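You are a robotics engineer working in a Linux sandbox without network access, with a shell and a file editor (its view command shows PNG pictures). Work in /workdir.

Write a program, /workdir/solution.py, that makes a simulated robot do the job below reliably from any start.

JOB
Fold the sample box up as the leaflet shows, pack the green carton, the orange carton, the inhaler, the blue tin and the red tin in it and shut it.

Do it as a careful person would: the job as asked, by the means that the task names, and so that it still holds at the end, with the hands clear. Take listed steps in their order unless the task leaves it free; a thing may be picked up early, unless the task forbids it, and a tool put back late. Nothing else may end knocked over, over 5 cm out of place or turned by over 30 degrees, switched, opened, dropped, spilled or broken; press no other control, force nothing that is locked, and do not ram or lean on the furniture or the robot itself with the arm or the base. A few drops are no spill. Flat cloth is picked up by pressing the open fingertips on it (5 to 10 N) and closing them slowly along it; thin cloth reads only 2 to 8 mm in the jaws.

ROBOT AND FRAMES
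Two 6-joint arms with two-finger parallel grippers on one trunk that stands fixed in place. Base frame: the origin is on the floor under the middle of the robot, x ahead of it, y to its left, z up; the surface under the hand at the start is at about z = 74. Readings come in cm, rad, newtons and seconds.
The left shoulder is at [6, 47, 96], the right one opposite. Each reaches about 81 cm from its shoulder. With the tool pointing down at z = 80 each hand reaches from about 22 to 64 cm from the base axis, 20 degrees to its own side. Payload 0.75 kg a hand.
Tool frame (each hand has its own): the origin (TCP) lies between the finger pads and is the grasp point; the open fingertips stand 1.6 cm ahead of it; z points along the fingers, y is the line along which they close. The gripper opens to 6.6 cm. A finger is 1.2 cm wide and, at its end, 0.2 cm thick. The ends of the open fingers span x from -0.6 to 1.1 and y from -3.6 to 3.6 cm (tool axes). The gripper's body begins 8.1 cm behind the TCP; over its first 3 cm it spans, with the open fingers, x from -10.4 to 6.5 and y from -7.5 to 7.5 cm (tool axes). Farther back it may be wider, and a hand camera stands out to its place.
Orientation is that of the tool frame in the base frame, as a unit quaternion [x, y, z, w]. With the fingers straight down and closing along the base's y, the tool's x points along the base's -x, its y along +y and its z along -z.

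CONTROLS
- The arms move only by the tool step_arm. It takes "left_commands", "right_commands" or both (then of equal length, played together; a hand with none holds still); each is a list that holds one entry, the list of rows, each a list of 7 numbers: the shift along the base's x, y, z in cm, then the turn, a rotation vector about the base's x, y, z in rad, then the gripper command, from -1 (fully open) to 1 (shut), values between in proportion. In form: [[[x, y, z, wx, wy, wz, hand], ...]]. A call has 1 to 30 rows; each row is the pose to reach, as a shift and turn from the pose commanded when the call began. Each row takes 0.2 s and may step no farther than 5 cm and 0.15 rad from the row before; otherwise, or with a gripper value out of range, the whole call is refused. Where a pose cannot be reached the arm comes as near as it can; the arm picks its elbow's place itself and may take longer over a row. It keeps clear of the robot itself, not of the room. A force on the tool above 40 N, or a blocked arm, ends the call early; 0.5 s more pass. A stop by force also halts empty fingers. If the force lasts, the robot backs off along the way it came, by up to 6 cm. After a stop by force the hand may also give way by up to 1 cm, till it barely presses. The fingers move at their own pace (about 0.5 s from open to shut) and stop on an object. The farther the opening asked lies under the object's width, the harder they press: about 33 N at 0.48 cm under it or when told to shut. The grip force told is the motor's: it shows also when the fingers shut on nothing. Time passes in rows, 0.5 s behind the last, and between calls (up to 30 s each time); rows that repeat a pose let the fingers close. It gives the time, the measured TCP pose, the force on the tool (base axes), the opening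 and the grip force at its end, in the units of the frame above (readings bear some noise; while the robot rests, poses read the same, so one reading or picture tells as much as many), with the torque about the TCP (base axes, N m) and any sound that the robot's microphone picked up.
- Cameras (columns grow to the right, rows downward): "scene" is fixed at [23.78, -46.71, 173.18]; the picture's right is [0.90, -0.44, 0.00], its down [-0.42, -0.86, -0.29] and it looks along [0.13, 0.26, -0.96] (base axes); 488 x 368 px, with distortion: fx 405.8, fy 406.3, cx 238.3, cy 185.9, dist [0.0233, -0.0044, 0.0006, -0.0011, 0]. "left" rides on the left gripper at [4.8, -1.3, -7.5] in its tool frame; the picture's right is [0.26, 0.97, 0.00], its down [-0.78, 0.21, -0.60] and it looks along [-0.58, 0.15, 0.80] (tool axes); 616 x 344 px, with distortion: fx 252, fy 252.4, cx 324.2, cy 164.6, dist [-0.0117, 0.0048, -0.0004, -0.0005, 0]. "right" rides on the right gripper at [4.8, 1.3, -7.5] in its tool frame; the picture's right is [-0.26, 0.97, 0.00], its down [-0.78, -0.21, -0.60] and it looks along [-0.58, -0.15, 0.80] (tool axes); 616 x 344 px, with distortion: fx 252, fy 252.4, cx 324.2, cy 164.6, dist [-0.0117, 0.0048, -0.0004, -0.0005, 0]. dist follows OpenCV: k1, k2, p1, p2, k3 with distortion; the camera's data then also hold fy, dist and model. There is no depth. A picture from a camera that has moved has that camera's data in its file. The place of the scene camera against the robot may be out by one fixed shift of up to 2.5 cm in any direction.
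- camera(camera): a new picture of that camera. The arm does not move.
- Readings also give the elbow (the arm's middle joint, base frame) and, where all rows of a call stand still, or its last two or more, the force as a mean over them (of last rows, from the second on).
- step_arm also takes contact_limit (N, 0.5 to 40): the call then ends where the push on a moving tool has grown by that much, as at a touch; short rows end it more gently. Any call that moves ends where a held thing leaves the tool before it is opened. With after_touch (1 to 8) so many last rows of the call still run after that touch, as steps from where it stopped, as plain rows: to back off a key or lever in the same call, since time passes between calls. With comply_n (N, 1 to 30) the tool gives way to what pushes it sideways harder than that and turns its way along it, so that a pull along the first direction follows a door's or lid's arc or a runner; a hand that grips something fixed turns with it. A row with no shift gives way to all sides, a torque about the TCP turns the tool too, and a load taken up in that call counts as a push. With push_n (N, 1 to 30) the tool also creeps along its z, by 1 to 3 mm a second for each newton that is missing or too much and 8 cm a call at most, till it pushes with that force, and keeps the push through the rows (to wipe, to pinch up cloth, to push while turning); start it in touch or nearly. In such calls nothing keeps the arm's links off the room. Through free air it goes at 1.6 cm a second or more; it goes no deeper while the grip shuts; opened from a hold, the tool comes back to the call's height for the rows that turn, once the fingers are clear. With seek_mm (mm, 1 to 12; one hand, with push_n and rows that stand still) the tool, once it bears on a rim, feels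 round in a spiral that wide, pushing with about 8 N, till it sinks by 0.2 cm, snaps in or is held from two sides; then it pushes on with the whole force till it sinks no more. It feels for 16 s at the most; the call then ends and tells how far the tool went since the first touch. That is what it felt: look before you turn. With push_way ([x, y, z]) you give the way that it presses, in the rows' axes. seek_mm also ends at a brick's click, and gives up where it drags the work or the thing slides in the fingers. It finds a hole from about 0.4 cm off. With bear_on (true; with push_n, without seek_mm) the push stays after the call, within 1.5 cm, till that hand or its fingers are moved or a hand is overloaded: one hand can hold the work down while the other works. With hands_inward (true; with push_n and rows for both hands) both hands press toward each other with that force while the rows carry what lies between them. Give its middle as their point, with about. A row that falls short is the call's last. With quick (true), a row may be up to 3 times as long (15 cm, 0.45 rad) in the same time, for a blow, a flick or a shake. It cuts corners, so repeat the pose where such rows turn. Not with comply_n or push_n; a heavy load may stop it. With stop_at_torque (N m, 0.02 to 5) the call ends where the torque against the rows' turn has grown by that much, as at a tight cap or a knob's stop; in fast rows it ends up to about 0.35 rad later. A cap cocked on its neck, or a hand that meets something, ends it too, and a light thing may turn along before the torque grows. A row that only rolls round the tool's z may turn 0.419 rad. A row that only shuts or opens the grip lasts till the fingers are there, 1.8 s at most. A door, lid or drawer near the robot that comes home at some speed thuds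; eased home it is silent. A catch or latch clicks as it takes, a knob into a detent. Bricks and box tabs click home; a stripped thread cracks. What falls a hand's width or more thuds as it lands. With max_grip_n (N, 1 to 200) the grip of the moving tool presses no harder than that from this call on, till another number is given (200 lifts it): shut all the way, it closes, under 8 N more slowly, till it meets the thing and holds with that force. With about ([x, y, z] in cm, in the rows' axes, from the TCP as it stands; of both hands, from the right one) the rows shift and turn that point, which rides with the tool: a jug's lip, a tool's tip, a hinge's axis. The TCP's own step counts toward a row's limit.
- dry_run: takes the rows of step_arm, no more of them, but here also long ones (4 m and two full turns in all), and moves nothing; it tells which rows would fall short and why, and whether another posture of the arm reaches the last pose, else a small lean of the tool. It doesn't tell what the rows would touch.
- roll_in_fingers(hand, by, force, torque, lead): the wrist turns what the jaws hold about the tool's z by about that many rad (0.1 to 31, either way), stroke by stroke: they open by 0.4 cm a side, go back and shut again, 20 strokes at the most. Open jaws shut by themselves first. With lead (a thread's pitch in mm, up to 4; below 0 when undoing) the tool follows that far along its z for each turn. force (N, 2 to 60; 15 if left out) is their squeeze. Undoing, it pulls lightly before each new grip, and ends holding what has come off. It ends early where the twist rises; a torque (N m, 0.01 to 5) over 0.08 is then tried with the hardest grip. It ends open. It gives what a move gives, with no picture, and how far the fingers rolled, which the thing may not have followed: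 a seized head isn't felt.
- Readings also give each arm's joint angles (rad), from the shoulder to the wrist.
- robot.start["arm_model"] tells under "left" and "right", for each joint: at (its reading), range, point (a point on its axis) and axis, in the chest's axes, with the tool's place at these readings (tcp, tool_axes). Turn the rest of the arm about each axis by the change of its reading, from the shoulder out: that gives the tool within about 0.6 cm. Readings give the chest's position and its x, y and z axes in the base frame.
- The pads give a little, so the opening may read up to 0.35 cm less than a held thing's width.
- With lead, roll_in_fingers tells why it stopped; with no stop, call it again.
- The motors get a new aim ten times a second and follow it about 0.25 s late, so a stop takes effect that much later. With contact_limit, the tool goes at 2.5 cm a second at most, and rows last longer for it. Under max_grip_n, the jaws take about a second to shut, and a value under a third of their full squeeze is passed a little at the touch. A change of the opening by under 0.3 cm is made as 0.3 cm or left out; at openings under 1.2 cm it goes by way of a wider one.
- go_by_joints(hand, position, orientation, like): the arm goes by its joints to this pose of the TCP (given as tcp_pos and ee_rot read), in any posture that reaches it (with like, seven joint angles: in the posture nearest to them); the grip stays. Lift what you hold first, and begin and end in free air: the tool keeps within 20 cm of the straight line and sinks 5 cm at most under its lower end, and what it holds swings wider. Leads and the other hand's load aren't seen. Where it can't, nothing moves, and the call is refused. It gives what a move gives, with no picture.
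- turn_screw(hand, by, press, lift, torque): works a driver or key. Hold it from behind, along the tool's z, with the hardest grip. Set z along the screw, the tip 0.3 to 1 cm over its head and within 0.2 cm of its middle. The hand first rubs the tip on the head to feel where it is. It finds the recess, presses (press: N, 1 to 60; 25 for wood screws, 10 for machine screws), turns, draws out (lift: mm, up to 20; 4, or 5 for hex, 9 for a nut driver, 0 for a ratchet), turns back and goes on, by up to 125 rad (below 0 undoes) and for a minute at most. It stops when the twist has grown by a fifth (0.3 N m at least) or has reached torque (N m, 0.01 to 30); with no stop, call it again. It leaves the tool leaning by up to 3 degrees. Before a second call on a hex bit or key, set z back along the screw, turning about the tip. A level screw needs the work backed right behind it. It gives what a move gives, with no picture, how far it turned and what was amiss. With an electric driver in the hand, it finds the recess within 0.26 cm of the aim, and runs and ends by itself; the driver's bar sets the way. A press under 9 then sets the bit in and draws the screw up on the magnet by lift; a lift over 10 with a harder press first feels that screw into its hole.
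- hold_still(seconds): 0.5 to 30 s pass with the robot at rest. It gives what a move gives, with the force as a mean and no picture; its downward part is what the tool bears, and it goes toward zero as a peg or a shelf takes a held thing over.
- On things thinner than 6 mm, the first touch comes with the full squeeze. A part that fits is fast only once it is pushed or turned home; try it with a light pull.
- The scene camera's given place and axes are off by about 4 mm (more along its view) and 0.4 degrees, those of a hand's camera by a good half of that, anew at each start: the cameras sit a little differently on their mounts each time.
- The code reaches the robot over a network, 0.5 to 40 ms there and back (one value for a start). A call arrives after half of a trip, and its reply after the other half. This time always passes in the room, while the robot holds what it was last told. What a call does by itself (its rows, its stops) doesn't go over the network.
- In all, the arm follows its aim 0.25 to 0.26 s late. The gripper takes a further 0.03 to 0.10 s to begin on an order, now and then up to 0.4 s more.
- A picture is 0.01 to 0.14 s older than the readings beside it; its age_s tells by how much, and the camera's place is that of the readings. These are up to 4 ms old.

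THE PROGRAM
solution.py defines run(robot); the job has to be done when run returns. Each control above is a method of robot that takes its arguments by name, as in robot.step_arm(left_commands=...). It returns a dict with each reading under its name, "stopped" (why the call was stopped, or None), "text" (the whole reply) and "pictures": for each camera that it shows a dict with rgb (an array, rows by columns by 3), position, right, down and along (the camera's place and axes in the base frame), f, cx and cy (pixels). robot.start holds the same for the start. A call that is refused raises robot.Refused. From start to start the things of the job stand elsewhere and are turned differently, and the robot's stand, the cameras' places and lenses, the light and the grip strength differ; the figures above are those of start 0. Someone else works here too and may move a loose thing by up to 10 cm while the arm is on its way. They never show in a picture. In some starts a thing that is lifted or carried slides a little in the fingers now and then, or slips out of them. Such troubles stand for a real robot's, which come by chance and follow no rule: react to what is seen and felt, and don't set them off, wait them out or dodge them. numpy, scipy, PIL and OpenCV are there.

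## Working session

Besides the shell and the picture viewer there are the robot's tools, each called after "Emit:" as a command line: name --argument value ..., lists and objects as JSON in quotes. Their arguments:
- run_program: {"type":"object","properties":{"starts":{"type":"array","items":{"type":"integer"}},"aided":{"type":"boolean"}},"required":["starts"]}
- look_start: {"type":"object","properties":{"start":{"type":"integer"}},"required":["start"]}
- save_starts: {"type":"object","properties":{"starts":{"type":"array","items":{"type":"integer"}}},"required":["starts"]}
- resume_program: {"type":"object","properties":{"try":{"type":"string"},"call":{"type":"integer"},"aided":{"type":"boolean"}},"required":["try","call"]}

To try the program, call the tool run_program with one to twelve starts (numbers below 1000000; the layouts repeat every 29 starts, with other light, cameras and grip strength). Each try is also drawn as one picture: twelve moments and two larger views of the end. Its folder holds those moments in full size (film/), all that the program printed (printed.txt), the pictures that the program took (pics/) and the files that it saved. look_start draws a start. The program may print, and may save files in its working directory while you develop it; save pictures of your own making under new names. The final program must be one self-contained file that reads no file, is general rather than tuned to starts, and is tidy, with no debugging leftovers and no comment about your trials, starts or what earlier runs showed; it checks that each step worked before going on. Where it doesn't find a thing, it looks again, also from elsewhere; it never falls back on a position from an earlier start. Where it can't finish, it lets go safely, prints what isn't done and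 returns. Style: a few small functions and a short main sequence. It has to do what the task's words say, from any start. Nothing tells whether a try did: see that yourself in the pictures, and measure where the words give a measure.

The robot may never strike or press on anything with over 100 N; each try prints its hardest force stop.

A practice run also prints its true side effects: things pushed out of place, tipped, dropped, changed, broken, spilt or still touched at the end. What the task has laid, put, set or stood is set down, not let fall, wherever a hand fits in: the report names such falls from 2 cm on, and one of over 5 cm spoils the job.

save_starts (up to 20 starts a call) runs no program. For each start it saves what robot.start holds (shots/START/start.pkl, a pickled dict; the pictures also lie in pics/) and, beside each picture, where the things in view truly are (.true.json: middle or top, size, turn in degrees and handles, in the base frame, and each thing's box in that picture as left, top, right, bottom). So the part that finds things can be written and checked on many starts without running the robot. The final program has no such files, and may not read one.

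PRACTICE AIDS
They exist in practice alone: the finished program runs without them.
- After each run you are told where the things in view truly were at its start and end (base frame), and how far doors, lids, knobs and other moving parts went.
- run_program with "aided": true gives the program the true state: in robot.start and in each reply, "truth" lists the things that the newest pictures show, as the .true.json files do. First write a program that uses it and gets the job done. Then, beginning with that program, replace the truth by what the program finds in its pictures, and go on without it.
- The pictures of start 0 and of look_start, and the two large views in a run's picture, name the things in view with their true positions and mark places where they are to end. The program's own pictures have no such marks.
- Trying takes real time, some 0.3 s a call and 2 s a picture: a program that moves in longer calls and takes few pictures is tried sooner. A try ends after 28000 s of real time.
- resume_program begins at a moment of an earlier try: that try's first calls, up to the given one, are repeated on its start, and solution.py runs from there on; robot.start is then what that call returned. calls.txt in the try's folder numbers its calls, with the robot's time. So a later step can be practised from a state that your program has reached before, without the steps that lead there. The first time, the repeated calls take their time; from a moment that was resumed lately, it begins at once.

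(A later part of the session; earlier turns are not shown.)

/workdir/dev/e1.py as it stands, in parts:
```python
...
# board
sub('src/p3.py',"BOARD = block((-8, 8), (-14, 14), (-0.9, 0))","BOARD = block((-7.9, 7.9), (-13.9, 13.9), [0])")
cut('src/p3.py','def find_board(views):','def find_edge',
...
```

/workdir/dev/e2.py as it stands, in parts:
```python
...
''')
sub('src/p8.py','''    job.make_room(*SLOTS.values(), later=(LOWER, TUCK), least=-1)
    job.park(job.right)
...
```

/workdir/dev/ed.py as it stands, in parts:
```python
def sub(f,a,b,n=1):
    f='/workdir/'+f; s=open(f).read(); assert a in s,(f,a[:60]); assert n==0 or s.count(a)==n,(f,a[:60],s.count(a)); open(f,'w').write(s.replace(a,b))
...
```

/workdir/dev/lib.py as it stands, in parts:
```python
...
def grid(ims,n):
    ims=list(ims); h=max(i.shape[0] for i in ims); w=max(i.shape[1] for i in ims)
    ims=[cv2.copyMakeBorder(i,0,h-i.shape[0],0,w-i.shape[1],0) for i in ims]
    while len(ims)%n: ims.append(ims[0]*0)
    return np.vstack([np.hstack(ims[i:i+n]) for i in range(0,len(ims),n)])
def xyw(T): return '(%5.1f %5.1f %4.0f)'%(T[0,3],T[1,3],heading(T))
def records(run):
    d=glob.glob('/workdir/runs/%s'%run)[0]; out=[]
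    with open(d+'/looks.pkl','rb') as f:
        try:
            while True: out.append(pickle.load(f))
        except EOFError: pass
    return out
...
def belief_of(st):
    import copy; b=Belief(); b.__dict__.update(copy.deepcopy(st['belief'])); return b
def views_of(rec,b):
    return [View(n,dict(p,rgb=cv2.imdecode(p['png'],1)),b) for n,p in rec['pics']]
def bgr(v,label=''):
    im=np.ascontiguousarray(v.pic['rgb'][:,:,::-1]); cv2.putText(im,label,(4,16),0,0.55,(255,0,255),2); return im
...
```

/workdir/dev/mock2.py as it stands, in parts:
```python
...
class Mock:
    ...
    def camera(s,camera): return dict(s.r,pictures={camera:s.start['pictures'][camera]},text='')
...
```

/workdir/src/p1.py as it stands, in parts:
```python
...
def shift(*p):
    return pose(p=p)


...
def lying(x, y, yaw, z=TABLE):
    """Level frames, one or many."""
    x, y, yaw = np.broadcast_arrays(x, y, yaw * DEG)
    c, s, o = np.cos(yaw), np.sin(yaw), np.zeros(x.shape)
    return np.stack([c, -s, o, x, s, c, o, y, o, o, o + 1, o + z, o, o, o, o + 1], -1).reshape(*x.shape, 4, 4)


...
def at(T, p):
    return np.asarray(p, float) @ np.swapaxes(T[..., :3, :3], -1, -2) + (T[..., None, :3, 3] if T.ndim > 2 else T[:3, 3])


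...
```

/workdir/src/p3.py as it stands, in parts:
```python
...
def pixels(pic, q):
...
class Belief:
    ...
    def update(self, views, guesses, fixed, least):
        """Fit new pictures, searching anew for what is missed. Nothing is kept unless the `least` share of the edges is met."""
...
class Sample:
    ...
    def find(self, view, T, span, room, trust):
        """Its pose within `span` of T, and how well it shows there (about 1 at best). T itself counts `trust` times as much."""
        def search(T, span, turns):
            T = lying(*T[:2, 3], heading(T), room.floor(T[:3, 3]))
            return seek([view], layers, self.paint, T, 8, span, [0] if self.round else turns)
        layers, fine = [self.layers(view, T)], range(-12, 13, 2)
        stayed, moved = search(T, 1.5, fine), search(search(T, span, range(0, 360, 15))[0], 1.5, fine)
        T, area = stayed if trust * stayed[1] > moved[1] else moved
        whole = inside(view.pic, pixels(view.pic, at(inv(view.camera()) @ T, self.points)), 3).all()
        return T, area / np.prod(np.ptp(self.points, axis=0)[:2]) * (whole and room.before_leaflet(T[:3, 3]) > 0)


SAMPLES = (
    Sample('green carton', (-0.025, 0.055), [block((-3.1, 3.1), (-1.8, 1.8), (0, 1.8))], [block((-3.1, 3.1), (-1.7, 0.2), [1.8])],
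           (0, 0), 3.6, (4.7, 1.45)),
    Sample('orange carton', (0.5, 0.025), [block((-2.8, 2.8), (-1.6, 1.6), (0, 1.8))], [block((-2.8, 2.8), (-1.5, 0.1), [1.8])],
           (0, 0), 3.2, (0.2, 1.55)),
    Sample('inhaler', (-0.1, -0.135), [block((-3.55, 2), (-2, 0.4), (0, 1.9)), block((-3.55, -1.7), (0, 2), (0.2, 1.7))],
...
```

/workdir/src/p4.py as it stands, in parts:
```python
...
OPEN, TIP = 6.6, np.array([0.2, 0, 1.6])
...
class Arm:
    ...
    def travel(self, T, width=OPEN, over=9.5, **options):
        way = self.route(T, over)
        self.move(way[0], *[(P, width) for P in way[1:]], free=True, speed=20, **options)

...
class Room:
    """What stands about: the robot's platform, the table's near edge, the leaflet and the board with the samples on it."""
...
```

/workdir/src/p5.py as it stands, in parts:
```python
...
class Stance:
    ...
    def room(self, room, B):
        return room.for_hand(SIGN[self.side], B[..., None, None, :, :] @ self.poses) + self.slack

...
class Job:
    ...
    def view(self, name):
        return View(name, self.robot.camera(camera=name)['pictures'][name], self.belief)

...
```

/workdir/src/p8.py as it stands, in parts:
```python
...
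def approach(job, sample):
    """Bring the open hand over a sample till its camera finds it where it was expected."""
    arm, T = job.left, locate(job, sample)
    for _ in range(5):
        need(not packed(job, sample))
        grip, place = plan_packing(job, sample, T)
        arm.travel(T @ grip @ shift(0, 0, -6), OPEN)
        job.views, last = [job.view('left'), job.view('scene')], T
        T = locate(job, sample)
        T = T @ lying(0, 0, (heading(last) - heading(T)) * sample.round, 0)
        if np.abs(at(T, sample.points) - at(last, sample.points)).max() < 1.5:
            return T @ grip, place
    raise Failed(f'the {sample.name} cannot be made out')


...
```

```bash
cd /workdir; python dev/lg.py 090_start60; python dev/lg.py 090_start79
```

```text
##### 090_start60
== find the things 0
== fold the walls 63 s+ FS=29 @36,-32,-2 t90; s+ FS=39 t111; s+ FS=75 @32,-32,-1 t131; B FS=84 FFE=-7 FBE=-7 t152; carry (44.0 -32.0 0.0)  @44,-32,-0 t165; s- NS=28 t187; s- NS=43 t207; s- NS=74 t226; B NS=81 t247; E ff FS=74 FFE=68 t275; straighten fside FS=84 t286; E fb FS=74 FBE=72 t312; straighten fside FS=84 t324; E nb NS=76 NBE=65 @44,-32,7 t349; straighten nside E nf NFE=73 t372; straighten nside NS=82 t385; s- top=12 t410; s- top=18 t427; s- top=25 @43,-35,8 t445; s- top=36 t464; s- top=71 t484; B top=81 t505; s- front=23 FS=77 NS=76 @42,-37,10 t531; s- front=36 FS=72 t551; s- front=52 top=66 FFE=77(-8) NFE=78 t572;
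== lock the front wall 572 straighten fside straighten nside carry (28.0 -14.0 0.0) FS=84 @29,-14,-0 t589; FFE=83(-13) t597; bear_on roll_over squeeze_home !662.5[heard: click, click insist] front=89 top=84 inner=95 FS=90 FFE=90 FBE=67 NS=89 NFE=90 t673;
== crease the lid 673 carry (37.0 -33.0 20.0)  @37,-33,21 t688; s+ flap=21 t714; s+ flap=38 @35,-31,20 t733; s+ flap=60 t752; s- FW=29 @33,-29,15 t776; s- FW=69 t796; carry (37.0 -33.0 20.0)  @37,-33,20 t812; B FW=99 t838; s+ NW=25 t860; s+ NW=37 t880; s+ NW=76 t899; B NW=95 t920;
== raise the lid 920 spread_ear 1 FBE=84 t938; spread_ear -1 NBE=91 @35,-31,25 t956; carry (29.0 -14.0 -5.0)  @29,-14,-4 t971; carry (31.0 -15.0 -5.0)  @31,-15,-5 t983; bear_on back=42 lid=28 FW=90 t1037;
== pack the samples 1037 carry (29.0 -14.0 -5.0) !1045.2[r force at 41 N g] FAILED in carry a move was stopped top=90(-8) inner=90(+8) back=72(-31) lid=57(+31) flap=24(-10) NW=95(-23) @32,-14,4 t1049; carry (29.0 -12.0 -15.0) !1056.4[r force at 40 N g] FAILED in carry a move was stopped top=94(-12) inner=85(+12) back=76(-34) lid=58(+26) flap=-13(+27) FBE=89(-7) NW=94(-22) t1060;
  1067.7 green carton (44.2 -0.5 -165.0) in box (14.4 12.1 -171.6) off (-0.7 -0.3 -1.0) z 75.8 tilt 0
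  1071.3 green carton (44.8 -0.8 -163.0) in box (14.8 11.8 -169.6) off (-1.1 0.0 1.0) z 75.8 tilt 0 take green carton (20, 0, 9, 20, 0.6, -0.0, 4.4) opening 3.61 dz -0.34 top=94(-12) inner=85(+12) back=48 lid=53(-6) flap=-11(+22) NW=94(-22) share 0.73 again t1113;
  1113.1 green carton (36.0 -11.6 98.6) in box (5.0 2.1 92.9) off (0.0 -1.4 -0.4) z 75.2 tilt 0
  1113.1 orange carton (42.5 5.5 -163.0) in box (13.2 18.5 -168.8) off (-0.6 -0.2 1.0) z 75.8 tilt 0
  1118.8 orange carton (42.5 5.5 -163.0) in box (13.2 18.5 -168.8) off (-0.6 -0.2 1.0) z 75.8 tilt 0 take orange carton (-20, 0, 0, -20, 1.2, 2.0, 1.9) opening 3.07 dz 0.37 top=94(-12) inner=85(+12) NW=94(-22) t1137;
  1137.3 orange carton (31.3 -12.6 95.8) in box (-0.2 1.6 90.3) off (-0.0 -1.0 -0.2) z 75.2 tilt 0
  1137.3 inhaler (40.5 12.0 -159.0) in box (11.4 25.3 -164.5) off (-1.0 -0.1 4.0) z 75.8 tilt 0
  1143.5 inhaler (40.0 11.8 -165.0) in box (10.8 25.1 -170.5) off (-0.4 -0.0 -2.0) z 75.8 tilt 0 take inhaler (-20, 0, 0, -20, 1.2, 2.0, 1.9) opening 2.31 dz 0.13 top=94(-12) inner=85(+12) NW=94(-22) t1166;
  1165.7 inhaler (26.7 -13.7 95.5) in box (-4.9 1.0 90.1) off (-0.2 -0.8 0.5) z 75.2 tilt 0
  1165.7 blue tin (42.8 20.0 17.0) in box (14.2 33.1 11.6) off (-1.3 -0.4 -179.0) z 75.8 tilt 0
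  1169.1 blue tin (42.2 19.5 17.0) in box (13.7 32.6 11.6) off (-0.7 -0.0 -179.0) z 75.8 tilt 0 take blue tin (-30, 280, 0, -30, 1.0, -10.6, 1.2) opening 3.63 dz 0.41 !1184.4[left reach: row 4 (row 4: joint 2 at its end (1 is at the shoulder); short by 0.9 cm and 0 attempts] top=94(-12) inner=85(+12) NW=94(-22) t1188;
  1191.6 blue tin (57.2 31.2 17.0) in box (30.2 42.5 11.0) off (-20.8 -50.0 -159.0) z 76.0 tilt 30
  1194.4 blue tin (59.2 32.2 17.0) in box (32.3 43.3 11.0) off (-22.7 -51.2 -159.0) z 76.0 tilt 30
  1203.2 blue tin (47.8 42.8 17.0) in box (21.9 54.9 11.0) off (-10.5 -60.8 -159.0) z 76.0 tilt 30
  1219.7 blue tin (58.5 33.8 0.0) in box (31.7 44.8 -6.0) off (-21.9 -52.6 -176.0) z 76.0 tilt 30
  1227.8 blue tin (62.5 33.2 0.0) in box (35.6 43.9 -6.0) off (-25.9 -52.4 -176.0) z 76.0 tilt 30
  1238.9 blue tin (53.8 31.0 0.0) in box (26.7 42.6 -6.0) off (-17.3 -49.5 -176.0) z 76.0 tilt 30 top=94(-12) inner=85(+12) NW=94(-22) t1239;
  1242.2 blue tin (58.2 31.5 0.0) in box (31.1 42.8 -5.7) off (-21.8 -50.3 -176.0) z 76.0 tilt 30
  1251.4 blue tin (47.5 31.0 0.0) in box (20.4 43.3 -5.7) off (-11.1 -49.1 -176.0) z 76.0 tilt 30
  1257.0 blue tin (60.2 38.2 0.0) in box (33.8 49.3 -5.7) off (-23.3 -57.2 -176.0) z 76.0 tilt 30
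  1269.5 blue tin (34.2 -16.8 0.0) in box (2.4 -2.9 -5.7) off (-1.2 -0.5 -176.0) z 76.0 tilt 30 top=94(-12) inner=85(+12) NW=94(-22) t1270;
  1269.5 red tin (35.2 17.2 17.0) in box (6.5 31.0 11.8) off (-0.8 0.1 -180.0) z 75.8 tilt 0
  1272.8 red tin (35.2 17.2 17.0) in box (6.5 31.0 11.8) off (-0.8 0.1 -180.0) z 75.8 tilt 0 take red tin (-30, 200, 0, -30, 2.1, -10.7, 1.9) opening 3.3 dz 0.20 !1290.2[left reach: row 5 (row 5: joint 2 at its end (1 is at the shoulder); short by 1.2 cm and 0 attempts] top=94(-12) inner=85(+12) t1293;
  1299.6 red tin (29.8 -17.8 0.0) in box (-2.1 -3.3 -5.7) off (-0.8 0.9 109.0) z 76.1 tilt 39 top=94(-12) inner=85(+12) t1300;
  1299.6 green carton (36.2 -11.6 96.6) in box (4.9 2.1 91.3) off (0.1 -1.3 -2.4) z 75.2 tilt 0
  1299.6 orange carton (31.3 -12.1 95.8) in box (-0.1 2.1 90.5) off (0.4 -0.8 -0.2) z 75.2 tilt 0
  1303.8 inhaler (26.7 -13.7 93.5) in box (-4.8 0.9 88.2) off (-0.2 -0.8 -1.5) z 75.2 tilt 0
  1303.8 blue tin (34.2 -17.2 0.0) in box (2.4 -3.3 -5.3) off (-1.3 -0.2 -160.0) z 75.2 tilt 0
  1303.8 red tin (30.0 -19.0 0.0) in box (-2.0 -4.7 -5.3) off (0.3 1.6 109.0) z 76.1 tilt 39
  1303.8 green carton (36.5 -12.1 100.6) in box (5.1 1.6 95.3) off (-0.5 -1.4 1.6) z 75.2 tilt 0
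  1303.8 orange carton (31.5 -12.6 97.8) in box (0.1 1.5 92.5) off (-0.2 -1.0 1.8) z 75.2 tilt 0
  1303.8 inhaler (26.7 -13.7 93.5) in box (-4.8 0.9 88.2) off (-0.2 -0.8 -1.5) z 75.2 tilt 0
  1303.8 blue tin (34.0 -17.0 0.0) in box (2.2 -3.0 -5.3) off (-0.9 -0.3 -160.0) z 75.2 tilt 0
  1303.8 red tin (30.0 -19.0 0.0) in box (-2.0 -4.7 -5.3) off (0.3 1.6 109.0) z 76.1 tilt 39
== shut the lid 1304 lower_lid !1322.6[r force at 40 N lower_lid] FAILED in lower_lid a move was stopped top=94(-12) inner=85(+12) t1329; carry (35.0 -18.0 5.0) top=94(-12) inner=85(+12) back=56(+13) lid=58(-13) FW=90(-21) @33,-5,4 OFF(0.3 -2.9 -4.4) share 0.38 again t1363; carry (35.0 -14.0 -5.0) top=94(-12) inner=85(+12) back=51(+18) lid=55(-12) FW=90(-21) @34,-1,21 OFF(0.5 -2.5 -1.1) share 0.43 again t1395; lower_lid !1410.6[l force at 40 N lower_lid] FAILED in lower_lid a move was stopped top=94(-12) inner=85(+12) FW=90(-22) share 0.83 again t1426; carry (39.0 -8.0 0.0) !1436.5[heard: thud g] !1437.8[heard: thud, thud g] top=94(-12) inner=85(+12) back=38(+10) lid=53(-10) FW=90(+9) NW=94(-22) @42,6,-11 t1440; lower_lid tuck_flap top=94(-12) inner=85(+12) back=51(-32) lid=54(+35) flap=-11(+99) FW=90(+9) NW=90(-19) share 0.55 t1503; lower_lid tuck_flap top=94(-12) inner=85(+12) back=51(-34) lid=54(+36) flap=-8(+96) FW=90(+9) NW=90(-18) @39,4,-23 share 0.59 t1555;
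STOPPED the lid does not stay shut 1555 File "solution.py", line 25, in need

##### 090_start79
== find the things 0
== fold the walls 60 s+ FS=23 @36,-22,-1 t86; s+ FS=36 t103; s+ FS=71 @33,-22,1 t125; B FS=81 t145; carry (42.0 -23.0 0.0)  @42,-23,0 t158; s- NS=20 t179; s- NS=37 t198; s- NS=74 t218; B  t238; E ff FS=74 FFE=67 t265; straighten fside FS=81 t277; E fb FS=75 FBE=71 t303; straighten fside FS=81 @43,-24,6 t314; E nb NBE=67 t339; straighten nside  t351; E nf !367.0[r held thing left the tool act] !367.8[r held thing left the tool act] NFE=74 t377; straighten nside  t390; s- top=10 t414; s- top=21 @42,-26,5 t436; s- top=30(+6) t457; s- top=66(+6) t476; s- top=73(+8) inner=1(-8) @42,-31,7 t496; B inner=1(-8) t516; s- front=19 top=76(+9) inner=2(-8) FS=76 t540; s- front=34 inner=1(-8) FS=70 @42,-34,8 t560; s- front=50 top=64(+6) inner=0(-8) FS=76 FFE=76(-9) t579;
== lock the front wall 579 straighten fside straighten nside inner=0(-9) FFE=74(-8) t590; carry (34.0 -10.0 10.0) front=45 @35,-10,10 t610; top=64(+9) FFE=77(-10) t617; bear_on roll_over !650.6[l force at 40 N insist] !665.6[l force at 47 N insist] squeeze_home !678.4[l force at 40 N insist] !681.1[l force at 40 N insist] !682.7[l force at 40 N insist] !684.9[l force at 45 N insist] !692.2[l force at 44 N insist] !694.3[l force at 41 N insist] !697.4[l force at 42 N insist] !699.2[l force at 42 N insist] !701.1[l force at 43 N insist] !705.1[l force at 40 N insist] front=26 top=76 inner=3(+94) FS=81(+8) FFE=78(+12) NS=78(+11) NFE=78(+12) @38,-20,13 share 0.55 again t783; carry (34.0 -10.0 10.0) front=18 FFE=78(+11) NS=78(-17) NFE=78(+20) @35,-10,11 t796; FFE=78(+10) NS=78(-17) NFE=78(+19) t805; bear_on roll_over !839.7[l force at 40 N insist] squeeze_home !929.8[l force at 40 N insist] FAILED in squeeze_home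 the tabs do not take front=51 top=27(-36) inner=49(+34) FS=74 FFE=78(+11) FBE=65 NS=72(-11) NFE=79(+17) @36,-13,11 share 0.84 again t950; carry (37.0 -4.0 10.0) top=27(-36) inner=49(+34) FS=81 FFE=80(+9) NFE=78(+14) @38,-4,10 t966; top=27(-37) inner=49(+33) FFE=80(+8) NFE=78(+14) t977; bear_on roll_over !1009.7[l force at 40 N insist] squeeze_home !1043.2[l force at 40 N insist] !1048.8[l force at 40 N insist] !1070.1[l force at 41 N insist] !1098.9[l force at 43 N insist] front=53(-10) top=-1(+83) inner=43(+54) FS=73(+16) FFE=78(+12) NS=71(+18) NFE=79(+11) @39,-6,8 share 0.53 again t1121; front=53(-10) top=-1(-25) inner=43(+39) FFE=78(+13) NFE=79(+12) t1128; bear_on roll_over !1165.3[l force at 40 N insist] squeeze_home !1179.5[l force at 40 N insist] !1204.7[l force at 40 N insist] !1235.7[l force at 40 N insist] front=55(-10) top=-4(+86) inner=43(+54) FS=73(+16) FFE=78(+12) NS=71(+18) NFE=78(+12) share 0.58 again t1282; front=55(-10) top=-4(+84) inner=43(-76) FFE=78(+13) NFE=78(+13) t1289; bear_on roll_over !1330.6[l force at 40 N insist] squeeze_home !1342.8[l force at 40 N insist] FAILED in squeeze_home the tabs do not take front=50 top=2(-34) inner=47(+29) FFE=79(+11) NFE=78(+13) @40,-14,5 share 0.85 again t1436;
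STOPPED the front wall is not locked 1436 File "solution.py", line 25, in need
```

```bash
cd /workdir; python dev/lg.py 090_start59 1150; python dev/lg.py 090_start67 900
```

```text
##### 090_start59 !1176.7[l force at 46 N tuck_flap] FAILED in tuck_flap a move was stopped back=60 lid=50 t1183; lower_lid tuck_flap !1225.3[r force at 40 N lower] FAILED in tuck_flap a move was stopped top=94(-12) inner=85(+12) back=50 lid=45 @30,-7,10 share 0.93 again t1243; lower_lid tuck_flap top=94(-12) inner=85(+12) lid=50(+6) flap=48(+40) share 0.70 again t1313; lower_lid tuck_flap !1358.4[r force at 40 N lower] FAILED in tuck_flap a move was stopped top=95(-13) inner=84(+13) back=86(-71) lid=78(-30) flap=90 FBE=89(-56) FW=90(+18) NBE=89(-44) @30,-0,-82 OFF(2.2 1.7 -90.9) share 0.43 again t1384;
STOPPED the lid does not stay shut 1384 File "solution.py", line 25, in need

##### 090_start67 NW=44 t918; s- NW=81 t938; B NW=95(+12) t958;
== raise the lid 958 spread_ear 1 FBE=85 NW=95(+12) t974; spread_ear -1 NBE=90 NW=95(+12) t989; carry (30.0 -12.0 -5.0) NW=94(+12) @30,-12,-5 t1003; bear_on back=43 lid=28(+6) FW=90(+6) NW=94(+13) t1055;
== pack the samples 1055
  1061.1 green carton (44.2 4.5 -171.0) in box (13.2 16.9 -165.9) off (-0.7 -0.2 -2.0) z 75.8 tilt 0
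  1065.5 green carton (47.8 5.0 -167.0) in box (16.6 17.7 -161.9) off (-4.2 0.0 2.0) z 75.8 tilt 0
  1067.9 green carton (47.8 5.0 -167.0) in box (16.6 17.7 -161.9) off (-4.2 0.0 2.0) z 75.8 tilt 0 take green carton (-20, 0, 0, -20, 1.2, 1.2, 2.0) opening 3.46 dz 0.27 NW=94(+13) t1087;
  1087.4 green carton (36.4 -8.9 2.9) in box (6.3 2.8 8.5) off (-1.5 -2.8 -84.1) z 77.4 tilt 57
  1087.4 green carton (36.4 -8.9 2.9) in box (6.3 2.8 8.5) off (-1.5 -2.8 -84.1) z 77.4 tilt 57
  1092.5 green carton (36.4 -6.7 69.9) in box (6.1 5.0 75.5) off (0.8 -2.7 -17.1) z 77.4 tilt 57
  1096.6 green carton (34.1 -3.7 -173.1) in box (3.6 7.8 -167.5) off (3.7 -0.3 99.9) z 77.4 tilt 57
  1103.0 green carton (37.1 -7.2 -1.1) in box (6.9 4.6 4.5) off (0.3 -3.4 -88.1) z 77.4 tilt 57
  1107.7 green carton (37.4 -6.9 -1.1) in box (7.1 4.9 4.5) off (0.6 -3.7 -88.1) z 77.4 tilt 57 take green carton (-20, 0, 0, -20, -4.8, 1.3, 2.0) opening 2.46 dz 0.80 NW=94(+13) t1119;
  1118.9 green carton (32.6 0.1 178.9) in box (1.5 12.8 -172.9) off (7.0 -4.1 55.9) z 77.4 tilt 90 NW=94(+13) t1144;
  1144.3 green carton (33.9 2.1 -89.1) in box (2.7 14.8 -81.3) off (8.0 -6.2 147.9) z 77.4 tilt 90
  1151.7 green carton (33.1 -12.2 -19.1) in box (3.9 0.6 -11.3) off (-3.6 2.1 -142.1) z 77.4 tilt 90 NW=94(+14) t1152;
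  1151.7 orange carton (43.0 11.0 -169.0) in box (10.2 25.0 -160.7) off (-0.7 -0.2 -0.0) z 75.8 tilt 0
  1158.0 orange carton (43.0 10.8 -171.0) in box (10.2 24.7 -162.7) off (-0.7 0.1 -2.0) z 75.8 tilt 0 take orange carton (-20, 0, 0, -20, 2.2, 2.0, 2.1) opening 3.08 dz 0.36 NW=94(+14) t1179;
  1178.7 orange carton (29.8 -11.2 81.7) in box (0.1 0.8 90.2) off (-0.0 -0.8 -0.3) z 75.2 tilt 0
  1178.7 inhaler (41.5 17.5 -171.0) in box (7.5 30.9 -162.5) off (-0.9 -0.0 -2.0) z 75.8 tilt 0
  1186.1 inhaler (41.2 17.2 -171.0) in box (7.3 30.6 -162.5) off (-0.6 0.2 -2.0) z 75.8 tilt 0 take inhaler (-10, 0, 0, -10, 1.4, 1.4, 1.6) opening 2.32 dz 0.29 NW=94(+13) t1207;
  1206.6 inhaler (25.4 -9.8 79.5) in box (-4.6 1.5 88.5) off (0.0 -0.7 -4.5) z 75.2 tilt 0
  1206.6 blue tin (44.5 25.8 11.0) in box (8.6 39.6 20.0) off (-1.3 -0.8 180.0) z 75.8 tilt 0
  1210.7 blue tin (44.2 24.5 11.0) in box (8.6 38.4 20.0) off (-0.8 0.4 180.0) z 75.8 tilt 0 take blue tin (-20, 320, 0, -30, 1.2, 1.1, 0.0) opening 3.65 dz 0.30 NW=94(+13) t1234;
  1234.3 blue tin (31.7 -16.9 -28.6) in box (2.7 -4.6 -19.7) off (-1.0 0.1 -179.6) z 75.2 tilt 0
  1234.3 red tin (37.0 24.0 11.0) in box (1.6 36.7 19.9) off (-1.0 -0.5 180.0) z 75.8 tilt 0
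  1238.3 red tin (37.0 23.0 11.0) in box (1.8 35.7 19.9) off (-0.8 0.5 180.0) z 75.8 tilt 0 take red tin (-30, 280, 0, -30, 1.0, 2.0, 1.4) opening 3.24 dz 0.17 NW=94(+13) t1263;
  1262.6 red tin (26.9 -16.7 -18.9) in box (-2.1 -5.0 -9.9) off (-0.7 0.3 -179.9) z 75.2 tilt 0
  1262.6 green carton (33.9 -10.7 -9.1) in box (3.9 2.0 -0.1) off (2.8 1.0 89.9) z 77.4 tilt 90
  1262.6 orange carton (30.0 -11.2 81.7) in box (0.1 0.8 90.7) off (0.1 -0.7 0.7) z 75.2 tilt 0
  1262.6 inhaler (25.4 -9.8 85.5) in box (-4.6 1.5 94.5) off (0.0 -0.7 1.5) z 75.2 tilt 0
  1262.6 blue tin (31.7 -17.2 -28.6) in box (2.7 -4.8 -19.5) off (-0.9 0.3 -179.6) z 75.2 tilt 0
  1262.6 red tin (26.9 -16.7 -18.9) in box (-2.1 -5.0 -9.9) off (-0.7 0.3 -179.9) z 75.2 tilt 0
  1262.6 green carton (33.9 -10.4 -13.1) in box (3.8 2.2 -4.1) off (2.6 0.9 85.9) z 77.4 tilt 90
  1262.6 orange carton (30.0 -11.2 81.7) in box (0.1 0.8 90.7) off (0.1 -0.7 0.7) z 75.2 tilt 0
  1262.6 inhaler (25.4 -9.8 85.5) in box (-4.6 1.5 94.5) off (0.0 -0.7 1.5) z 75.2 tilt 0
  1262.6 blue tin (31.7 -17.2 -28.6) in box (2.7 -4.8 -19.5) off (-0.9 0.3 -179.6) z 75.2 tilt 0
  1262.6 red tin (26.9 -16.7 -18.9) in box (-2.1 -5.0 -9.9) off (-0.7 0.3 -179.9) z 75.2 tilt 0
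== shut the lid 1263 tight -0.1 LOWER (1, 1) lower_lid tuck_flap !1303.9[r force at 49 N lower] FAILED in tuck_flap a move was stopped back=49 lid=36 NW=94(+14) @30,-8,-10 share 0.89 again t1321; tight -0.0 LOWER (1, 1) lower_lid tuck_flap !1366.0[r force at 40 N lower] FAILED in tuck_flap a move was stopped NW=94(+14) share 0.91 again t1383; tight 0.0 LOWER (-1, 1) lower_lid tuck_flap !1421.8[r force at 40 N lower] FAILED in tuck_flap a move was stopped NW=94(+14) share 0.85 again t1439; carry (38.0 -20.0 15.0) !1446.7[r force at 40 N g] FAILED in carry a move was stopped back=67(+12) lid=56(-16) flap=63(+14) NW=94(+15) @32,-6,-8 t1450; lower_lid tuck_flap
STOPPED the box cannot be made out 1553 File "solution.py", line 900, in look
```

```bash
cd /workdir/dev; cat lib.py | head -60; cat s4.py s6.py v1.py | head -90
```

```text
import glob,os,sys,pickle,json,time
for _f in sorted(glob.glob('/workdir/src/p[0-9].py')): exec(compile(open(_f).read(),_f,'exec'),globals())
np.set_printoptions(precision=2,suppress=True,linewidth=170)
def things(n):
    T={}
    for f in glob.glob(f'/workdir/shots/{n}/pics/*.true.json'):
        for t in json.load(open(f))['things']: T[t['name']]=t
    return T
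def grid(ims,n):
    ims=list(ims); h=max(i.shape[0] for i in ims); w=max(i.shape[1] for i in ims)
    ims=[cv2.copyMakeBorder(i,0,h-i.shape[0],0,w-i.shape[1],0) for i in ims]
    while len(ims)%n: ims.append(ims[0]*0)
    return np.vstack([np.hstack(ims[i:i+n]) for i in range(0,len(ims),n)])
def xyw(T): return '(%5.1f %5.1f %4.0f)'%(T[0,3],T[1,3],heading(T))
def records(run):
    d=glob.glob('/workdir/runs/%s'%run)[0]; out=[]
    with open(d+'/looks.pkl','rb') as f:
        try:
            while True: out.append(pickle.load(f))
        except EOFError: pass
    return out
def calls(run):
    d=glob.glob('/workdir/runs/%s'%run)[0]; out=[]
    with open(d+'/calls.pkl','rb') as f:
        try:
            while True: out.append(pickle.load(f))
        except EOFError: pass
    return out
def belief_of(st):
    import copy; b=Belief(); b.__dict__.update(copy.deepcopy(st['belief'])); return b
def views_of(rec,b):
    return [View(n,dict(p,rgb=cv2.imdecode(p['png'],1)),b) for n,p in rec['pics']]
def bgr(v,label=''):
    im=np.ascontiguousarray(v.pic['rgb'][:,:,::-1]); cv2.putText(im,label,(4,16),0,0.55,(255,0,255),2); return im
def load_pic(f):
    j=json.load(open(f[:-4]+'.json')); j=j.get('camera',j) if isinstance(j.get('camera'),dict) else j
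    j['rgb']=cv2.imread(f)[:,:,::-1].copy(); return j

TRUE = {'front': 'front wall', 'top': 'wall top', 'inner': 'inner wall', 'back': 'back wall', 'lid': 'lid', 'flap': 'lid flap'}
for _a, _b in (('far', 'left'), ('near', 'right')):
    TRUE.update({_a + ' side': _b + ' side', _a + ' front ear': _b + ' front ear', _a + ' back ear': _b + ' back ear', _a + ' wing': _b + ' lid wing'})
SHORT = {n: ''.join(w[0] for w in n.split()).upper() if ' ' in n else n for n in TRUE}
"""s4.py [step] : true and false qualities of the sample finder on the saved packing views"""
from lib import *
D=pickle.load(open('/tmp/pk.pkl','rb'))[::int(sys.argv[1]) if sys.argv[1:] else 1]
rows={}; bad=[]
rng=np.random.default_rng(0)
for r in D:
    b=belief_of(r); room=Room(); room.__dict__.update(r['room'])
    for v in views_of(r,b):
        for sm in SAMPLES:
            t=r['truth'][sm.name]
            if not t: continue
            S=lying(*t['centre'][:2],t['yaw'],t['centre'][2]-0.9); inb=norm(S[:2,3]-b.box()[:2,3])<8
            px=pixels(v.pic,at(inv(v.camera())@S,sm.points))
            if t['centre'][2]>77.5: continue
            hull=np.zeros(v.dark.shape,np.uint8); cv2.fillConvexPoly(hull,cv2.convexHull(np.clip(px,-999,1999).astype(np.int32)),1)
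            clear=inside(v.pic,px,3).all() and (v.dark&(v.light<0.5)&(np.hypot(v.brown,v.green)<0.25))[hull>0].mean()<0.1
            P,q=sm.find(v,S,15,room,1.25 if inb else 1); E=inv(S)@P
            ok=norm(E[:2,3])<1.5 and (sm.round or abs(heading(E))<12)
            k=(sm.name,v.name,'box' if inb else 'out')
            rows.setdefault(k,dict(t=[],f=[],flip=[]))
            if ok and clear: rows[k]['t'].append(q)
            elif not ok and norm(E[:2,3])<3.5: rows[k]['flip'].append(q); bad.append((q,'flip',r['run'],r['t'],k,xyw(E),clear))
            elif not ok: rows[k]['f'].append(q); bad.append((q,'false',r['run'],r['t'],k,xyw(P),clear))
            if clear and ok: bad.append((-q,'low',r['run'],r['t'],k))
for k in sorted(rows):
    a=rows[k]; f=lambda x,p:str(np.percentile(x,p)) if len(x) else '-'
    print(*k,'| true',len(a['t']),f(a['t'],(0,5,25,50)),'| flip',len(a['flip']),f(a['flip'],(50,100)),'| false',len(a['f']),f(a['f'],(90,100)))
for kind in ('flip','false','low'):
    for x in sorted([x for x in bad if x[1]==kind],key=lambda x:-x[0])[:7]: print('%.2f'%x[0],*x[1:])
"""s6.py RUN : where the samples truly lie in the box when the lid is to be shut"""
from lib import *
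acc={}
for d in sorted(glob.glob('/workdir/runs/%s*'%sys.argv[1])):
    run=d.split('/')[-1]; recs=[r for r in records(run) if r['after']['step']==5]
    if not recs: continue
    T=recs[-1]['after']['truth']; b=T['sample box']; B=lying(*b['centre'][:2],b['yaw']-180); s='%-12s'%run
    for sm in SAMPLES:
        t=T[sm.name]; p=at(inv(B),t['centre']); s+=' | %4.1f %4.1f t%2d'%(p[0],p[1],t['tilt'])
        if abs(p[0])<9 and abs(p[1])<7: acc.setdefault(sm.name,[]).append(p[:2])
    print(s)
for k,v in acc.items(): print(k,np.mean(v,0),np.std(v,0))
"""v1.py RUN t [t..] : the pictures of the records nearest to these times"""
from lib import *
recs=records(sys.argv[1]); ims=[]; cams=[a for a in sys.argv[2:] if a in('left','right','scene')] or ['left','scene']
for t in [float(a) for a in sys.argv[2:] if a not in('left','right','scene')]:
    r=min([r for r in recs if r['pics']],key=lambda r:abs(r['after']['t']-t)); b=belief_of(r['after'])
    for v in views_of(r,b):
        if v.name in cams: ims.append(bgr(v,'%s %.0f'%(v.name,r['after']['t'])))
cv2.imwrite('/tmp/v.png',grid(ims[:12],2 if len(ims)<5 else 3))
```

```bash
cd /workdir/dev; python v1.py 090_start67 1061.1 1065.5 1067.9 1087.4 left
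```

```text
(no output)
```

View /tmp/v.png

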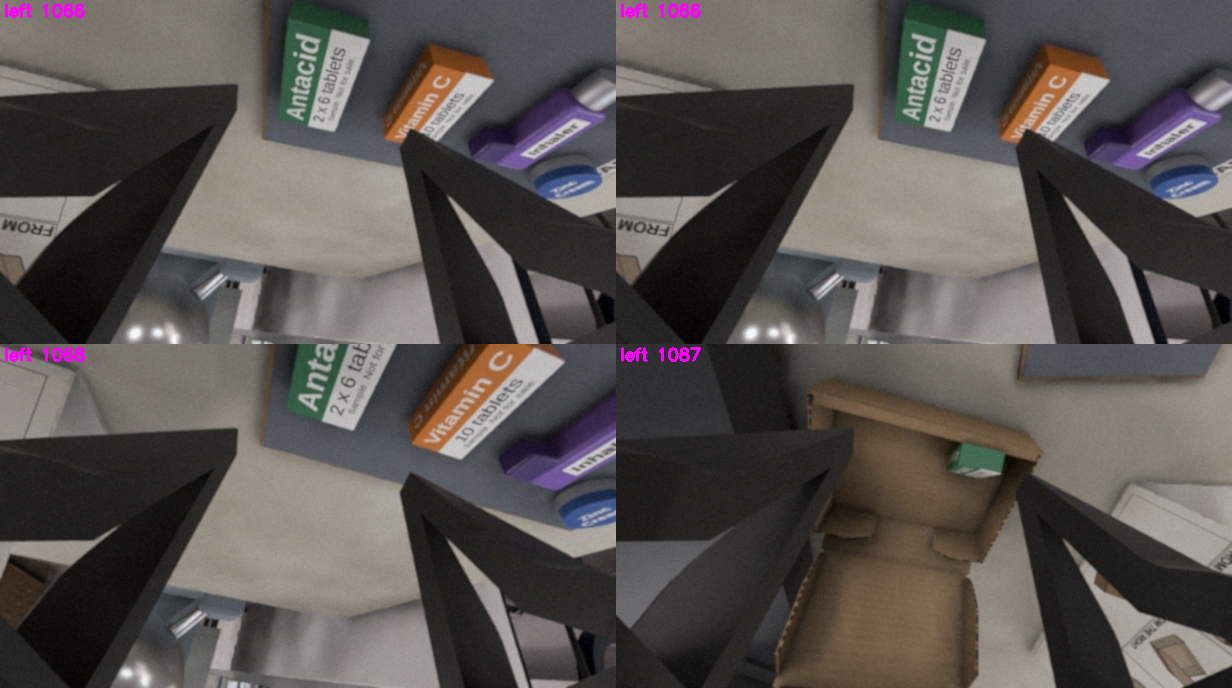

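```bash
cd /workdir/dev; cat > s10.py <<'E'
from lib import *
run,t=sys.argv[1],float(sys.argv[2]); sm=next(s for s in SAMPLES if sys.argv[3] in s.name)
r=min([r for r in records(run) if r['pics']],key=lambda r:abs(r['after']['t']-t)); b=belief_of(r['after']); room=Room(); room.__dict__.update(r['after']['room'])
tr=r['after']['truth'][sm.name]; S=lying(*tr['centre'][:2],tr['yaw'],tr['centre'][2]-0.9); ims=[]
for v in views_of(r,b):
    P,q=sm.find(v,S,15,room,1); print(v.name,xyw(P),xyw(S),'%.2f'%q)
    im=bgr(v,v.name)
    for T,c in ((P,(0,0,255)),(S,(0,255,0))):
        for p in pixels(v.pic,at(inv(v.camera())@T,sm.points)): cv2.circle(im,tuple(int(x) for x in p),1,c,-1)
    if v.name=='scene':
        c=pixels(v.pic,at(inv(v.camera()),S[:3,3])).astype(int); im=cv2.resize(im[max(0,c[1]-55):c[1]+55,max(0,c[0]-90):c[0]+90],None,fx=3.2,fy=3.2)
    ims.append(im)
cv2.imwrite('/tmp/v.png',grid(ims,2))
E
python s10.py 090_start67 1065.5 green; ls -la /tmp/pk.pkl; grep -l pk.pkl *.py
```

```text
left ( 44.1   4.2 -169) ( 43.6   4.2 -169) 0.00
scene ( 47.9   5.0 -167) ( 43.6   4.2 -169) 0.27
-rw-r--r-- 1 agent agent 138697904 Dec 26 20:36 /tmp/pk.pkl
s2.py
s3.py
s4.py
s5.py
```

View /tmp/v.png

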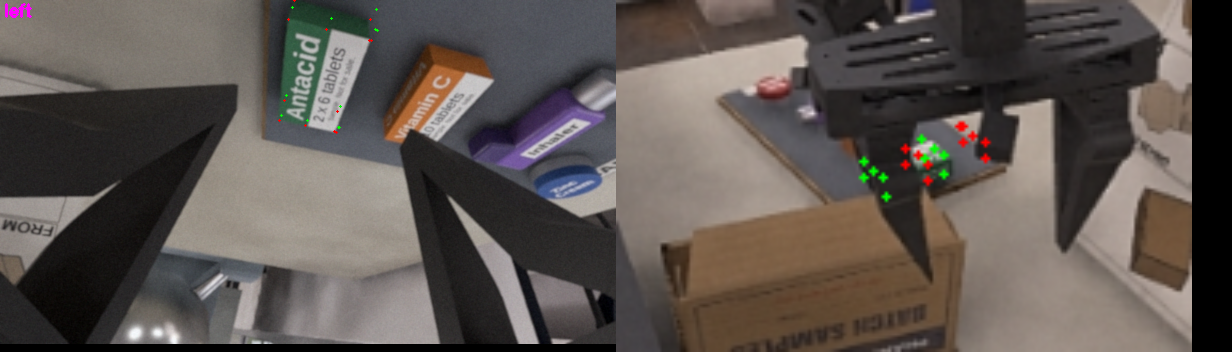

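```bash
cd /workdir/dev; python - <<'E'
from ed import *
sub('src/p8.py','''        arm.travel(T @ grip @ shift(0, 0, -6), OPEN)
        job.views, last = [job.view('left'), job.view('scene')], T
''','''        arm.travel(T @ grip @ shift(1.5, 0, -6), OPEN)
        job.views, last = [job.view('left')], T
''')
sub('src/p3.py',"self.points)), 3).all()","self.points)), -6).all()")
E
cd ..; python dev/lg.py 090_start59 880 1180 | cut -c1-1500; cd dev; python cl.py 090_start59 1135 1184
```

```text
##### 090_start59 NW=77 t885; B NW=95 t906;
== raise the lid 906 spread_ear 1 FBE=86 t921; spread_ear -1 NBE=87 t938; carry (31.0 -11.0 10.0)  @31,-11,10 t952; bear_on back=36 lid=30 FW=90(+6) t1005;
== pack the samples 1005
  1011.2 green carton (50.8 12.5 -154.0) in box (23.5 18.6 -163.8) off (-0.2 0.9 -4.0) z 75.8 tilt 0
  1015.7 green carton (50.5 12.8 -150.0) in box (23.3 18.9 -159.8) off (-0.1 0.6 -0.0) z 75.8 tilt 0 take green carton (0, 0, 0, 10, 1.5, 1.5, 1.7) opening 3.47 dz 0.19  t1034;
  1034.5 green carton (34.9 -7.6 -80.2) in box (4.5 1.4 -89.9) off (0.5 0.0 -0.2) z 75.2 tilt 0
  1034.5 orange carton (47.5 18.2 -150.0) in box (21.3 24.8 -159.7) off (-0.3 0.9 -0.0) z 75.8 tilt 0
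  1039.0 orange carton (47.5 18.5 -152.0) in box (21.4 25.0 -161.7) off (-0.4 0.7 -2.0) z 75.8 tilt 0 take orange carton (-10, 0, 0, -10, 1.4, 2.0, 1.6) opening 3.08 dz 0.17  t1058;
  1058.0 orange carton (30.6 -8.2 101.7) in box (0.3 1.5 91.8) off (-0.7 -0.3 0.7) z 75.2 tilt 0
  1058.0 inhaler (43.8 24.0 -148.0) in box (18.7 31.0 -157.9) off (-0.3 0.8 2.0) z 75.8 tilt 0
  1063.0 inhaler (43.8 24.0 -152.0) in box (18.7 31.0 -161.9) off (-0.3 0.8 -2.0) z 75.8 tilt 0 take inhaler (-10, 0, 0, -10, 1.4, 1.0, 1.6) opening 2.3 dz 0.43  t1084;
  1083.7 inhaler (26.1 -9.4 97.9) in box (-4.4 1.2 88.2) off (-0.5 -0.3 -3.1) z 75.2 tilt 0
  1083.7 blue tin (44.2 32.0 30.0) in box (20.4 38.9 20.2) off (-0.6 0.9 -180.0) z 75.8 tilt 0
  1087.7 blue tin (44.0 32.0 30.0) in box (20.2 38.9 20.2) off (-0.4 0.8 -180.0) z 75.8 tilt 0 take blue tin (-30, 280, 0, -30, 1.0, 2.0, 1.5) opening 3.64 dz 0.52  t1110;
  1109.9 blue tin (33.9 -14.4 -0.2) in box (2.4 -5.1 -10.0) off (-0.5 1.1 -179.2) z 75.2 tilt 0
  1109.9 red tin (38.0 28.5 30.0) in box (13.6 36.5 20.3) off (-0.8 0.8 -180.0) z 75.8 tilt 0
  1113.9 red tin (37.8 28.0 30.0) in box (13.3 36.0 20.3) off (-0.3 1.1 -180.0) z 75.8 tilt 0 take red tin (-30, 260, 0, -30, 1.0, 2.0, 1.8) opening 3.22 dz 0.48  t1137;
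  1137.0 red tin (29.5 -14.8 19.7) in box (-2.1 -4.8 10.0) off (0.0 0.9 179.7) z 75.2 tilt 0
  1137.0 green carton (34.9 -7.6 -80.2) in box (4.5 1.5 -89.9) off (0.5 -0.1 -0.2) z 75.2 tilt 0
  1137.0 orange carton (30.6 -8.2 99.7) in box (0.1 1.6 90.0) off (-0.6 -0.2 -1.3) z 75.2 tilt 0
  1137.0 inhaler (26.1 -9.4 97.9) in box (-4.5 1.2 88.2) off (-0.5 -0.3 -3.1) z 75.2 tilt 0
  1137.0 blue tin (34.4 -13.9 -0.2) in box (2.9 -4.7 -9.9) off (-0.4 0.6 -178.2) z 75.2 tilt 0
  1137.0 red tin (29.5 -14.8 19.7) in box (-2.1 -4.8 10.0) off (0.0 0.9 179.7) z 75.2 tilt 0
  1137.0 green carton (34.9 -7.6 -80.2) in box (4.5 1.5 -89.9) off (0.5 -0.1 -0.2) z 75.2 tilt 0
  1137.0 orange carton (30.6 -8.2 99.7) in box (0.1 1.6 90.0) off (-0.6 -0.2 -1.3) z 75.2 tilt 0
  1137.0 inhaler (26.1 -9.4 97.9) in box (-4.5 1.2 88.2) off (-0.5 -0.3 -3.1) z 75.2 tilt 0
  1137.0 blue tin (34.4 -14.2 -0.2) in box (2.9 -5.0 -9.9) off (-0.4 0.9 -178.2) z 75.2 tilt 0
  1137.0 red tin (29.5 -14.8 19.7) in box (-2.1 -4.8 10.0) off (0.0 0.9 179.7) z 75.2 tilt 0
== shut the lid 1137 lower_lid tuck_flap !1176.7[l force at 46 N tuck_flap] FAILED in tuck_flap a move was stopped
1137.0 l travel n10  (-3.3 9.1 15.8) (3.3 9.1 15.8) w6.61 g0 F(-0 -0 -4) [30.5 -9.2 10.4 t0] front=89 top=84 inner=96 back=36 lid=30 flap=56 FS=89 FFE=90 FBE=85 FW=90 NS=89 NFE=90 NBE=87 NW=95 
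1141.3 l travel n12  (-3.3 9.5 3.9) (3.3 9.5 4.0) w6.61 g0 F(1 -2 3) [30.5 -9.2 10.4 t0]  
1142.3 l act n2  (-3.2 7.7 3.8) (3.4 7.7 3.8) w6.61 g0 F(-3 8 2) [30.5 -9.4 10.4 t0] front=90 
1148.8 r travel n30  (-0.1 -18.6 6.4) (0.0 -18.6 6.4) w0.14 g0 F(-3 1 4) [30.5 -9.5 10.4 t0] front=89 
1149.9 r lower_li n3  (-0.1 -13.5 6.5) (0.1 -13.5 6.5) w0.14 g0 F(3 -0 -5) [30.5 -9.5 10.4 t0]  
1150.6 r follow n1  (-0.1 -12.6 6.8) (0.1 -12.6 6.8) w0.14 g0 F(3 -2 -7) [30.5 -9.5 10.4 t0] back=42 
1151.9 r follow n4  (0.1 -8.6 8.8) (0.2 -8.6 8.8) w0.14 g0 F(-1 -2 -6) [30.5 -9.5 10.4 t0] front=90 back=67 lid=38 FBE=88 NBE=88 
1153.3 r follow n4  (0.2 -4.4 8.4) (0.3 -4.4 8.4) w0.14 g0 F(-5 -5 3) [30.5 -9.5 9.8 t0] back=90 lid=45 FBE=90 NBE=90 
1154.0 r follow n1  (0.2 -3.7 7.6) (0.4 -3.7 7.6) w0.14 g0 F(-6 -4 4) [30.5 -9.5 10.4 t0] lid=58 
1154.7 r follow n1  (0.2 -3.7 7.6) (0.3 -3.7 7.6) w0.14 g0 F(-3 -4 2) [30.5 -9.5 10.4 t0]  
1159.0 r lower_li n18  (0.2 -8.9 5.3) (0.2 -3.1 8.1) w6.44 g0 F(6 3 0) [30.3 -9.6 9.8 t0] front=89 inner=95 
1160.7 r follow n3  (0.2 -7.6 4.3) (0.2 -3.0 7.4) w5.63 g1 F(1 0 4) [30.3 -9.6 9.8 t0] lid=63 
1161.5 r follow n1  (0.2 -7.6 4.2) (0.2 -2.9 7.4) w5.63 g1 F(2 2 5) [30.3 -9.6 9.8 t0] lid=64 
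1162.6 r follow n2  (0.4 -7.3 4.0) (0.3 -3.3 7.2) w5.07 g0 F(1 -0 5) [30.3 -9.6 9.8 t0] front=90 lid=65 
1163.3 r follow n1  (0.3 -7.2 4.0) (0.3 -3.3 7.2) w5.07 g1 F(1 -0 5) [30.3 -9.6 9.8 t0]  
1165.2 l tuck_fla n7  (-3.2 7.5 11.3) (3.4 7.6 11.3) w6.61 g0 F(-2 8 1) [30.3 -9.6 9.8 t0] front=89 
1165.9 l settle n1  (-3.2 7.5 11.6) (3.4 7.5 11.6) w6.61 g0 F(3 -10 -2) [30.3 -9.6 9.8 t0]  
1167.0 l follow n3  (-3.0 6.4 9.6) (3.6 6.5 9.6) w6.61 g0 F(-3 9 3) [30.3 -9.6 9.8 t0] flap=62 
1167.8 l follow n1  (-3.0 6.3 9.7) (3.6 6.4 9.7) w6.61 g0 F(-3 9 4) [30.3 -9.6 9.8 t0] flap=63 
1168.7 l follow n2  (-2.9 6.0 8.1) (3.7 6.0 8.1) w6.61 g0 F(-2 12 4) [30.3 -9.6 10.4 t0] back=86 lid=74 flap=86 FBE=89 NBE=89 
1169.4 l follow n1  (-2.8 5.9 8.2) (3.8 5.9 8.2) w6.61 g0 F(-3 14 4) [30.3 -9.6 10.4 t0] back=85 flap=90 
1170.3 r follow n2  (0.3 -7.6 3.9) (0.3 -3.4 6.8) w5.07 g2 F(-1 -6 -6) [30.4 -9.7 10.4 t0] back=86 lid=76 flap=80 
1171.0 r follow n1  (0.1 -7.6 3.9) (0.3 -3.4 6.8) w5.10 g2 F(-3 -8 -5) [30.5 -9.7 11.0 t0] flap=79 
1172.0 l follow n2  (-2.8 6.0 8.0) (3.8 6.0 8.0) w6.61 g0 F(1 6 14) [30.5 -9.8 11.0 t0] lid=77 flap=80 
1172.7 l follow n1  (-2.8 6.0 7.9) (3.8 6.0 7.9) w6.61 g0 F(2 6 16) [30.5 -9.8 11.0 t0] flap=79 
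1174.1 r follow n2  (0.3 -7.6 4.1) (0.5 -3.3 6.7) w4.98 g4 F(-4 -12 -1) [30.5 -9.8 11.0 t0]  
1174.8 r follow n1  (0.2 -7.5 4.1) (0.3 -3.2 6.6) w4.98 g4 F(-5 -16 0) [30.6 -9.8 11.0 t0]  
1175.7 l follow n2  (-2.9 6.0 7.9) (3.7 6.1 7.9) w6.61 g0 F(-1 17 31) [30.6 -9.8 11.0 t0] top=85 inner=94 lid=78 flap=78 
1176.7 l follow n1  (-2.8 6.0 7.9) (3.8 6.0 7.9) w6.61 g0 F(-0 4 5) [30.6 -9.8 11.5 t0] top=86 inner=93 STOP
1177.8 l let_go n2 max_=200 (-2.8 6.0 7.9) (3.8 6.1 7.9) w6.61 g0 F(-1 1 6) [30.6 -9.8 11.5 t0]  
1178.5 l let_go n1  (-3.0 6.1 9.4) (3.7 6.2 9.3) w6.61 g0 F(1 -0 -5) [30.7 -9.8 11.5 t0] lid=77 flap=58 
1179.9 l let_go n4  (-2.8 6.0 17.2) (3.8 6.1 17.2) w6.61 g0 F(-0 -1 -5) [30.7 -9.8 11.5 t0] NW=94 
1181.0 r let_go n2 max_=200 (0.4 -9.7 3.6) (0.8 -4.1 6.9) w6.50 g1 F(5 4 -1) [31.0 -9.7 12.1 t0] back=85 lid=73 flap=57 
1181.7 r let_go n1  (0.5 -11.2 4.5) (0.9 -5.6 7.7) w6.50 g0 F(6 3 -5) [31.1 -9.7 12.1 t0] back=80 lid=59 
1183.1 r let_go n4  (0.5 -11.9 12.3) (1.0 -6.3 15.5) w6.50 g0 F(-0 0 -6) [30.8 -9.0 11.5 t0] back=60 lid=50 FBE=87 NBE=87 
```

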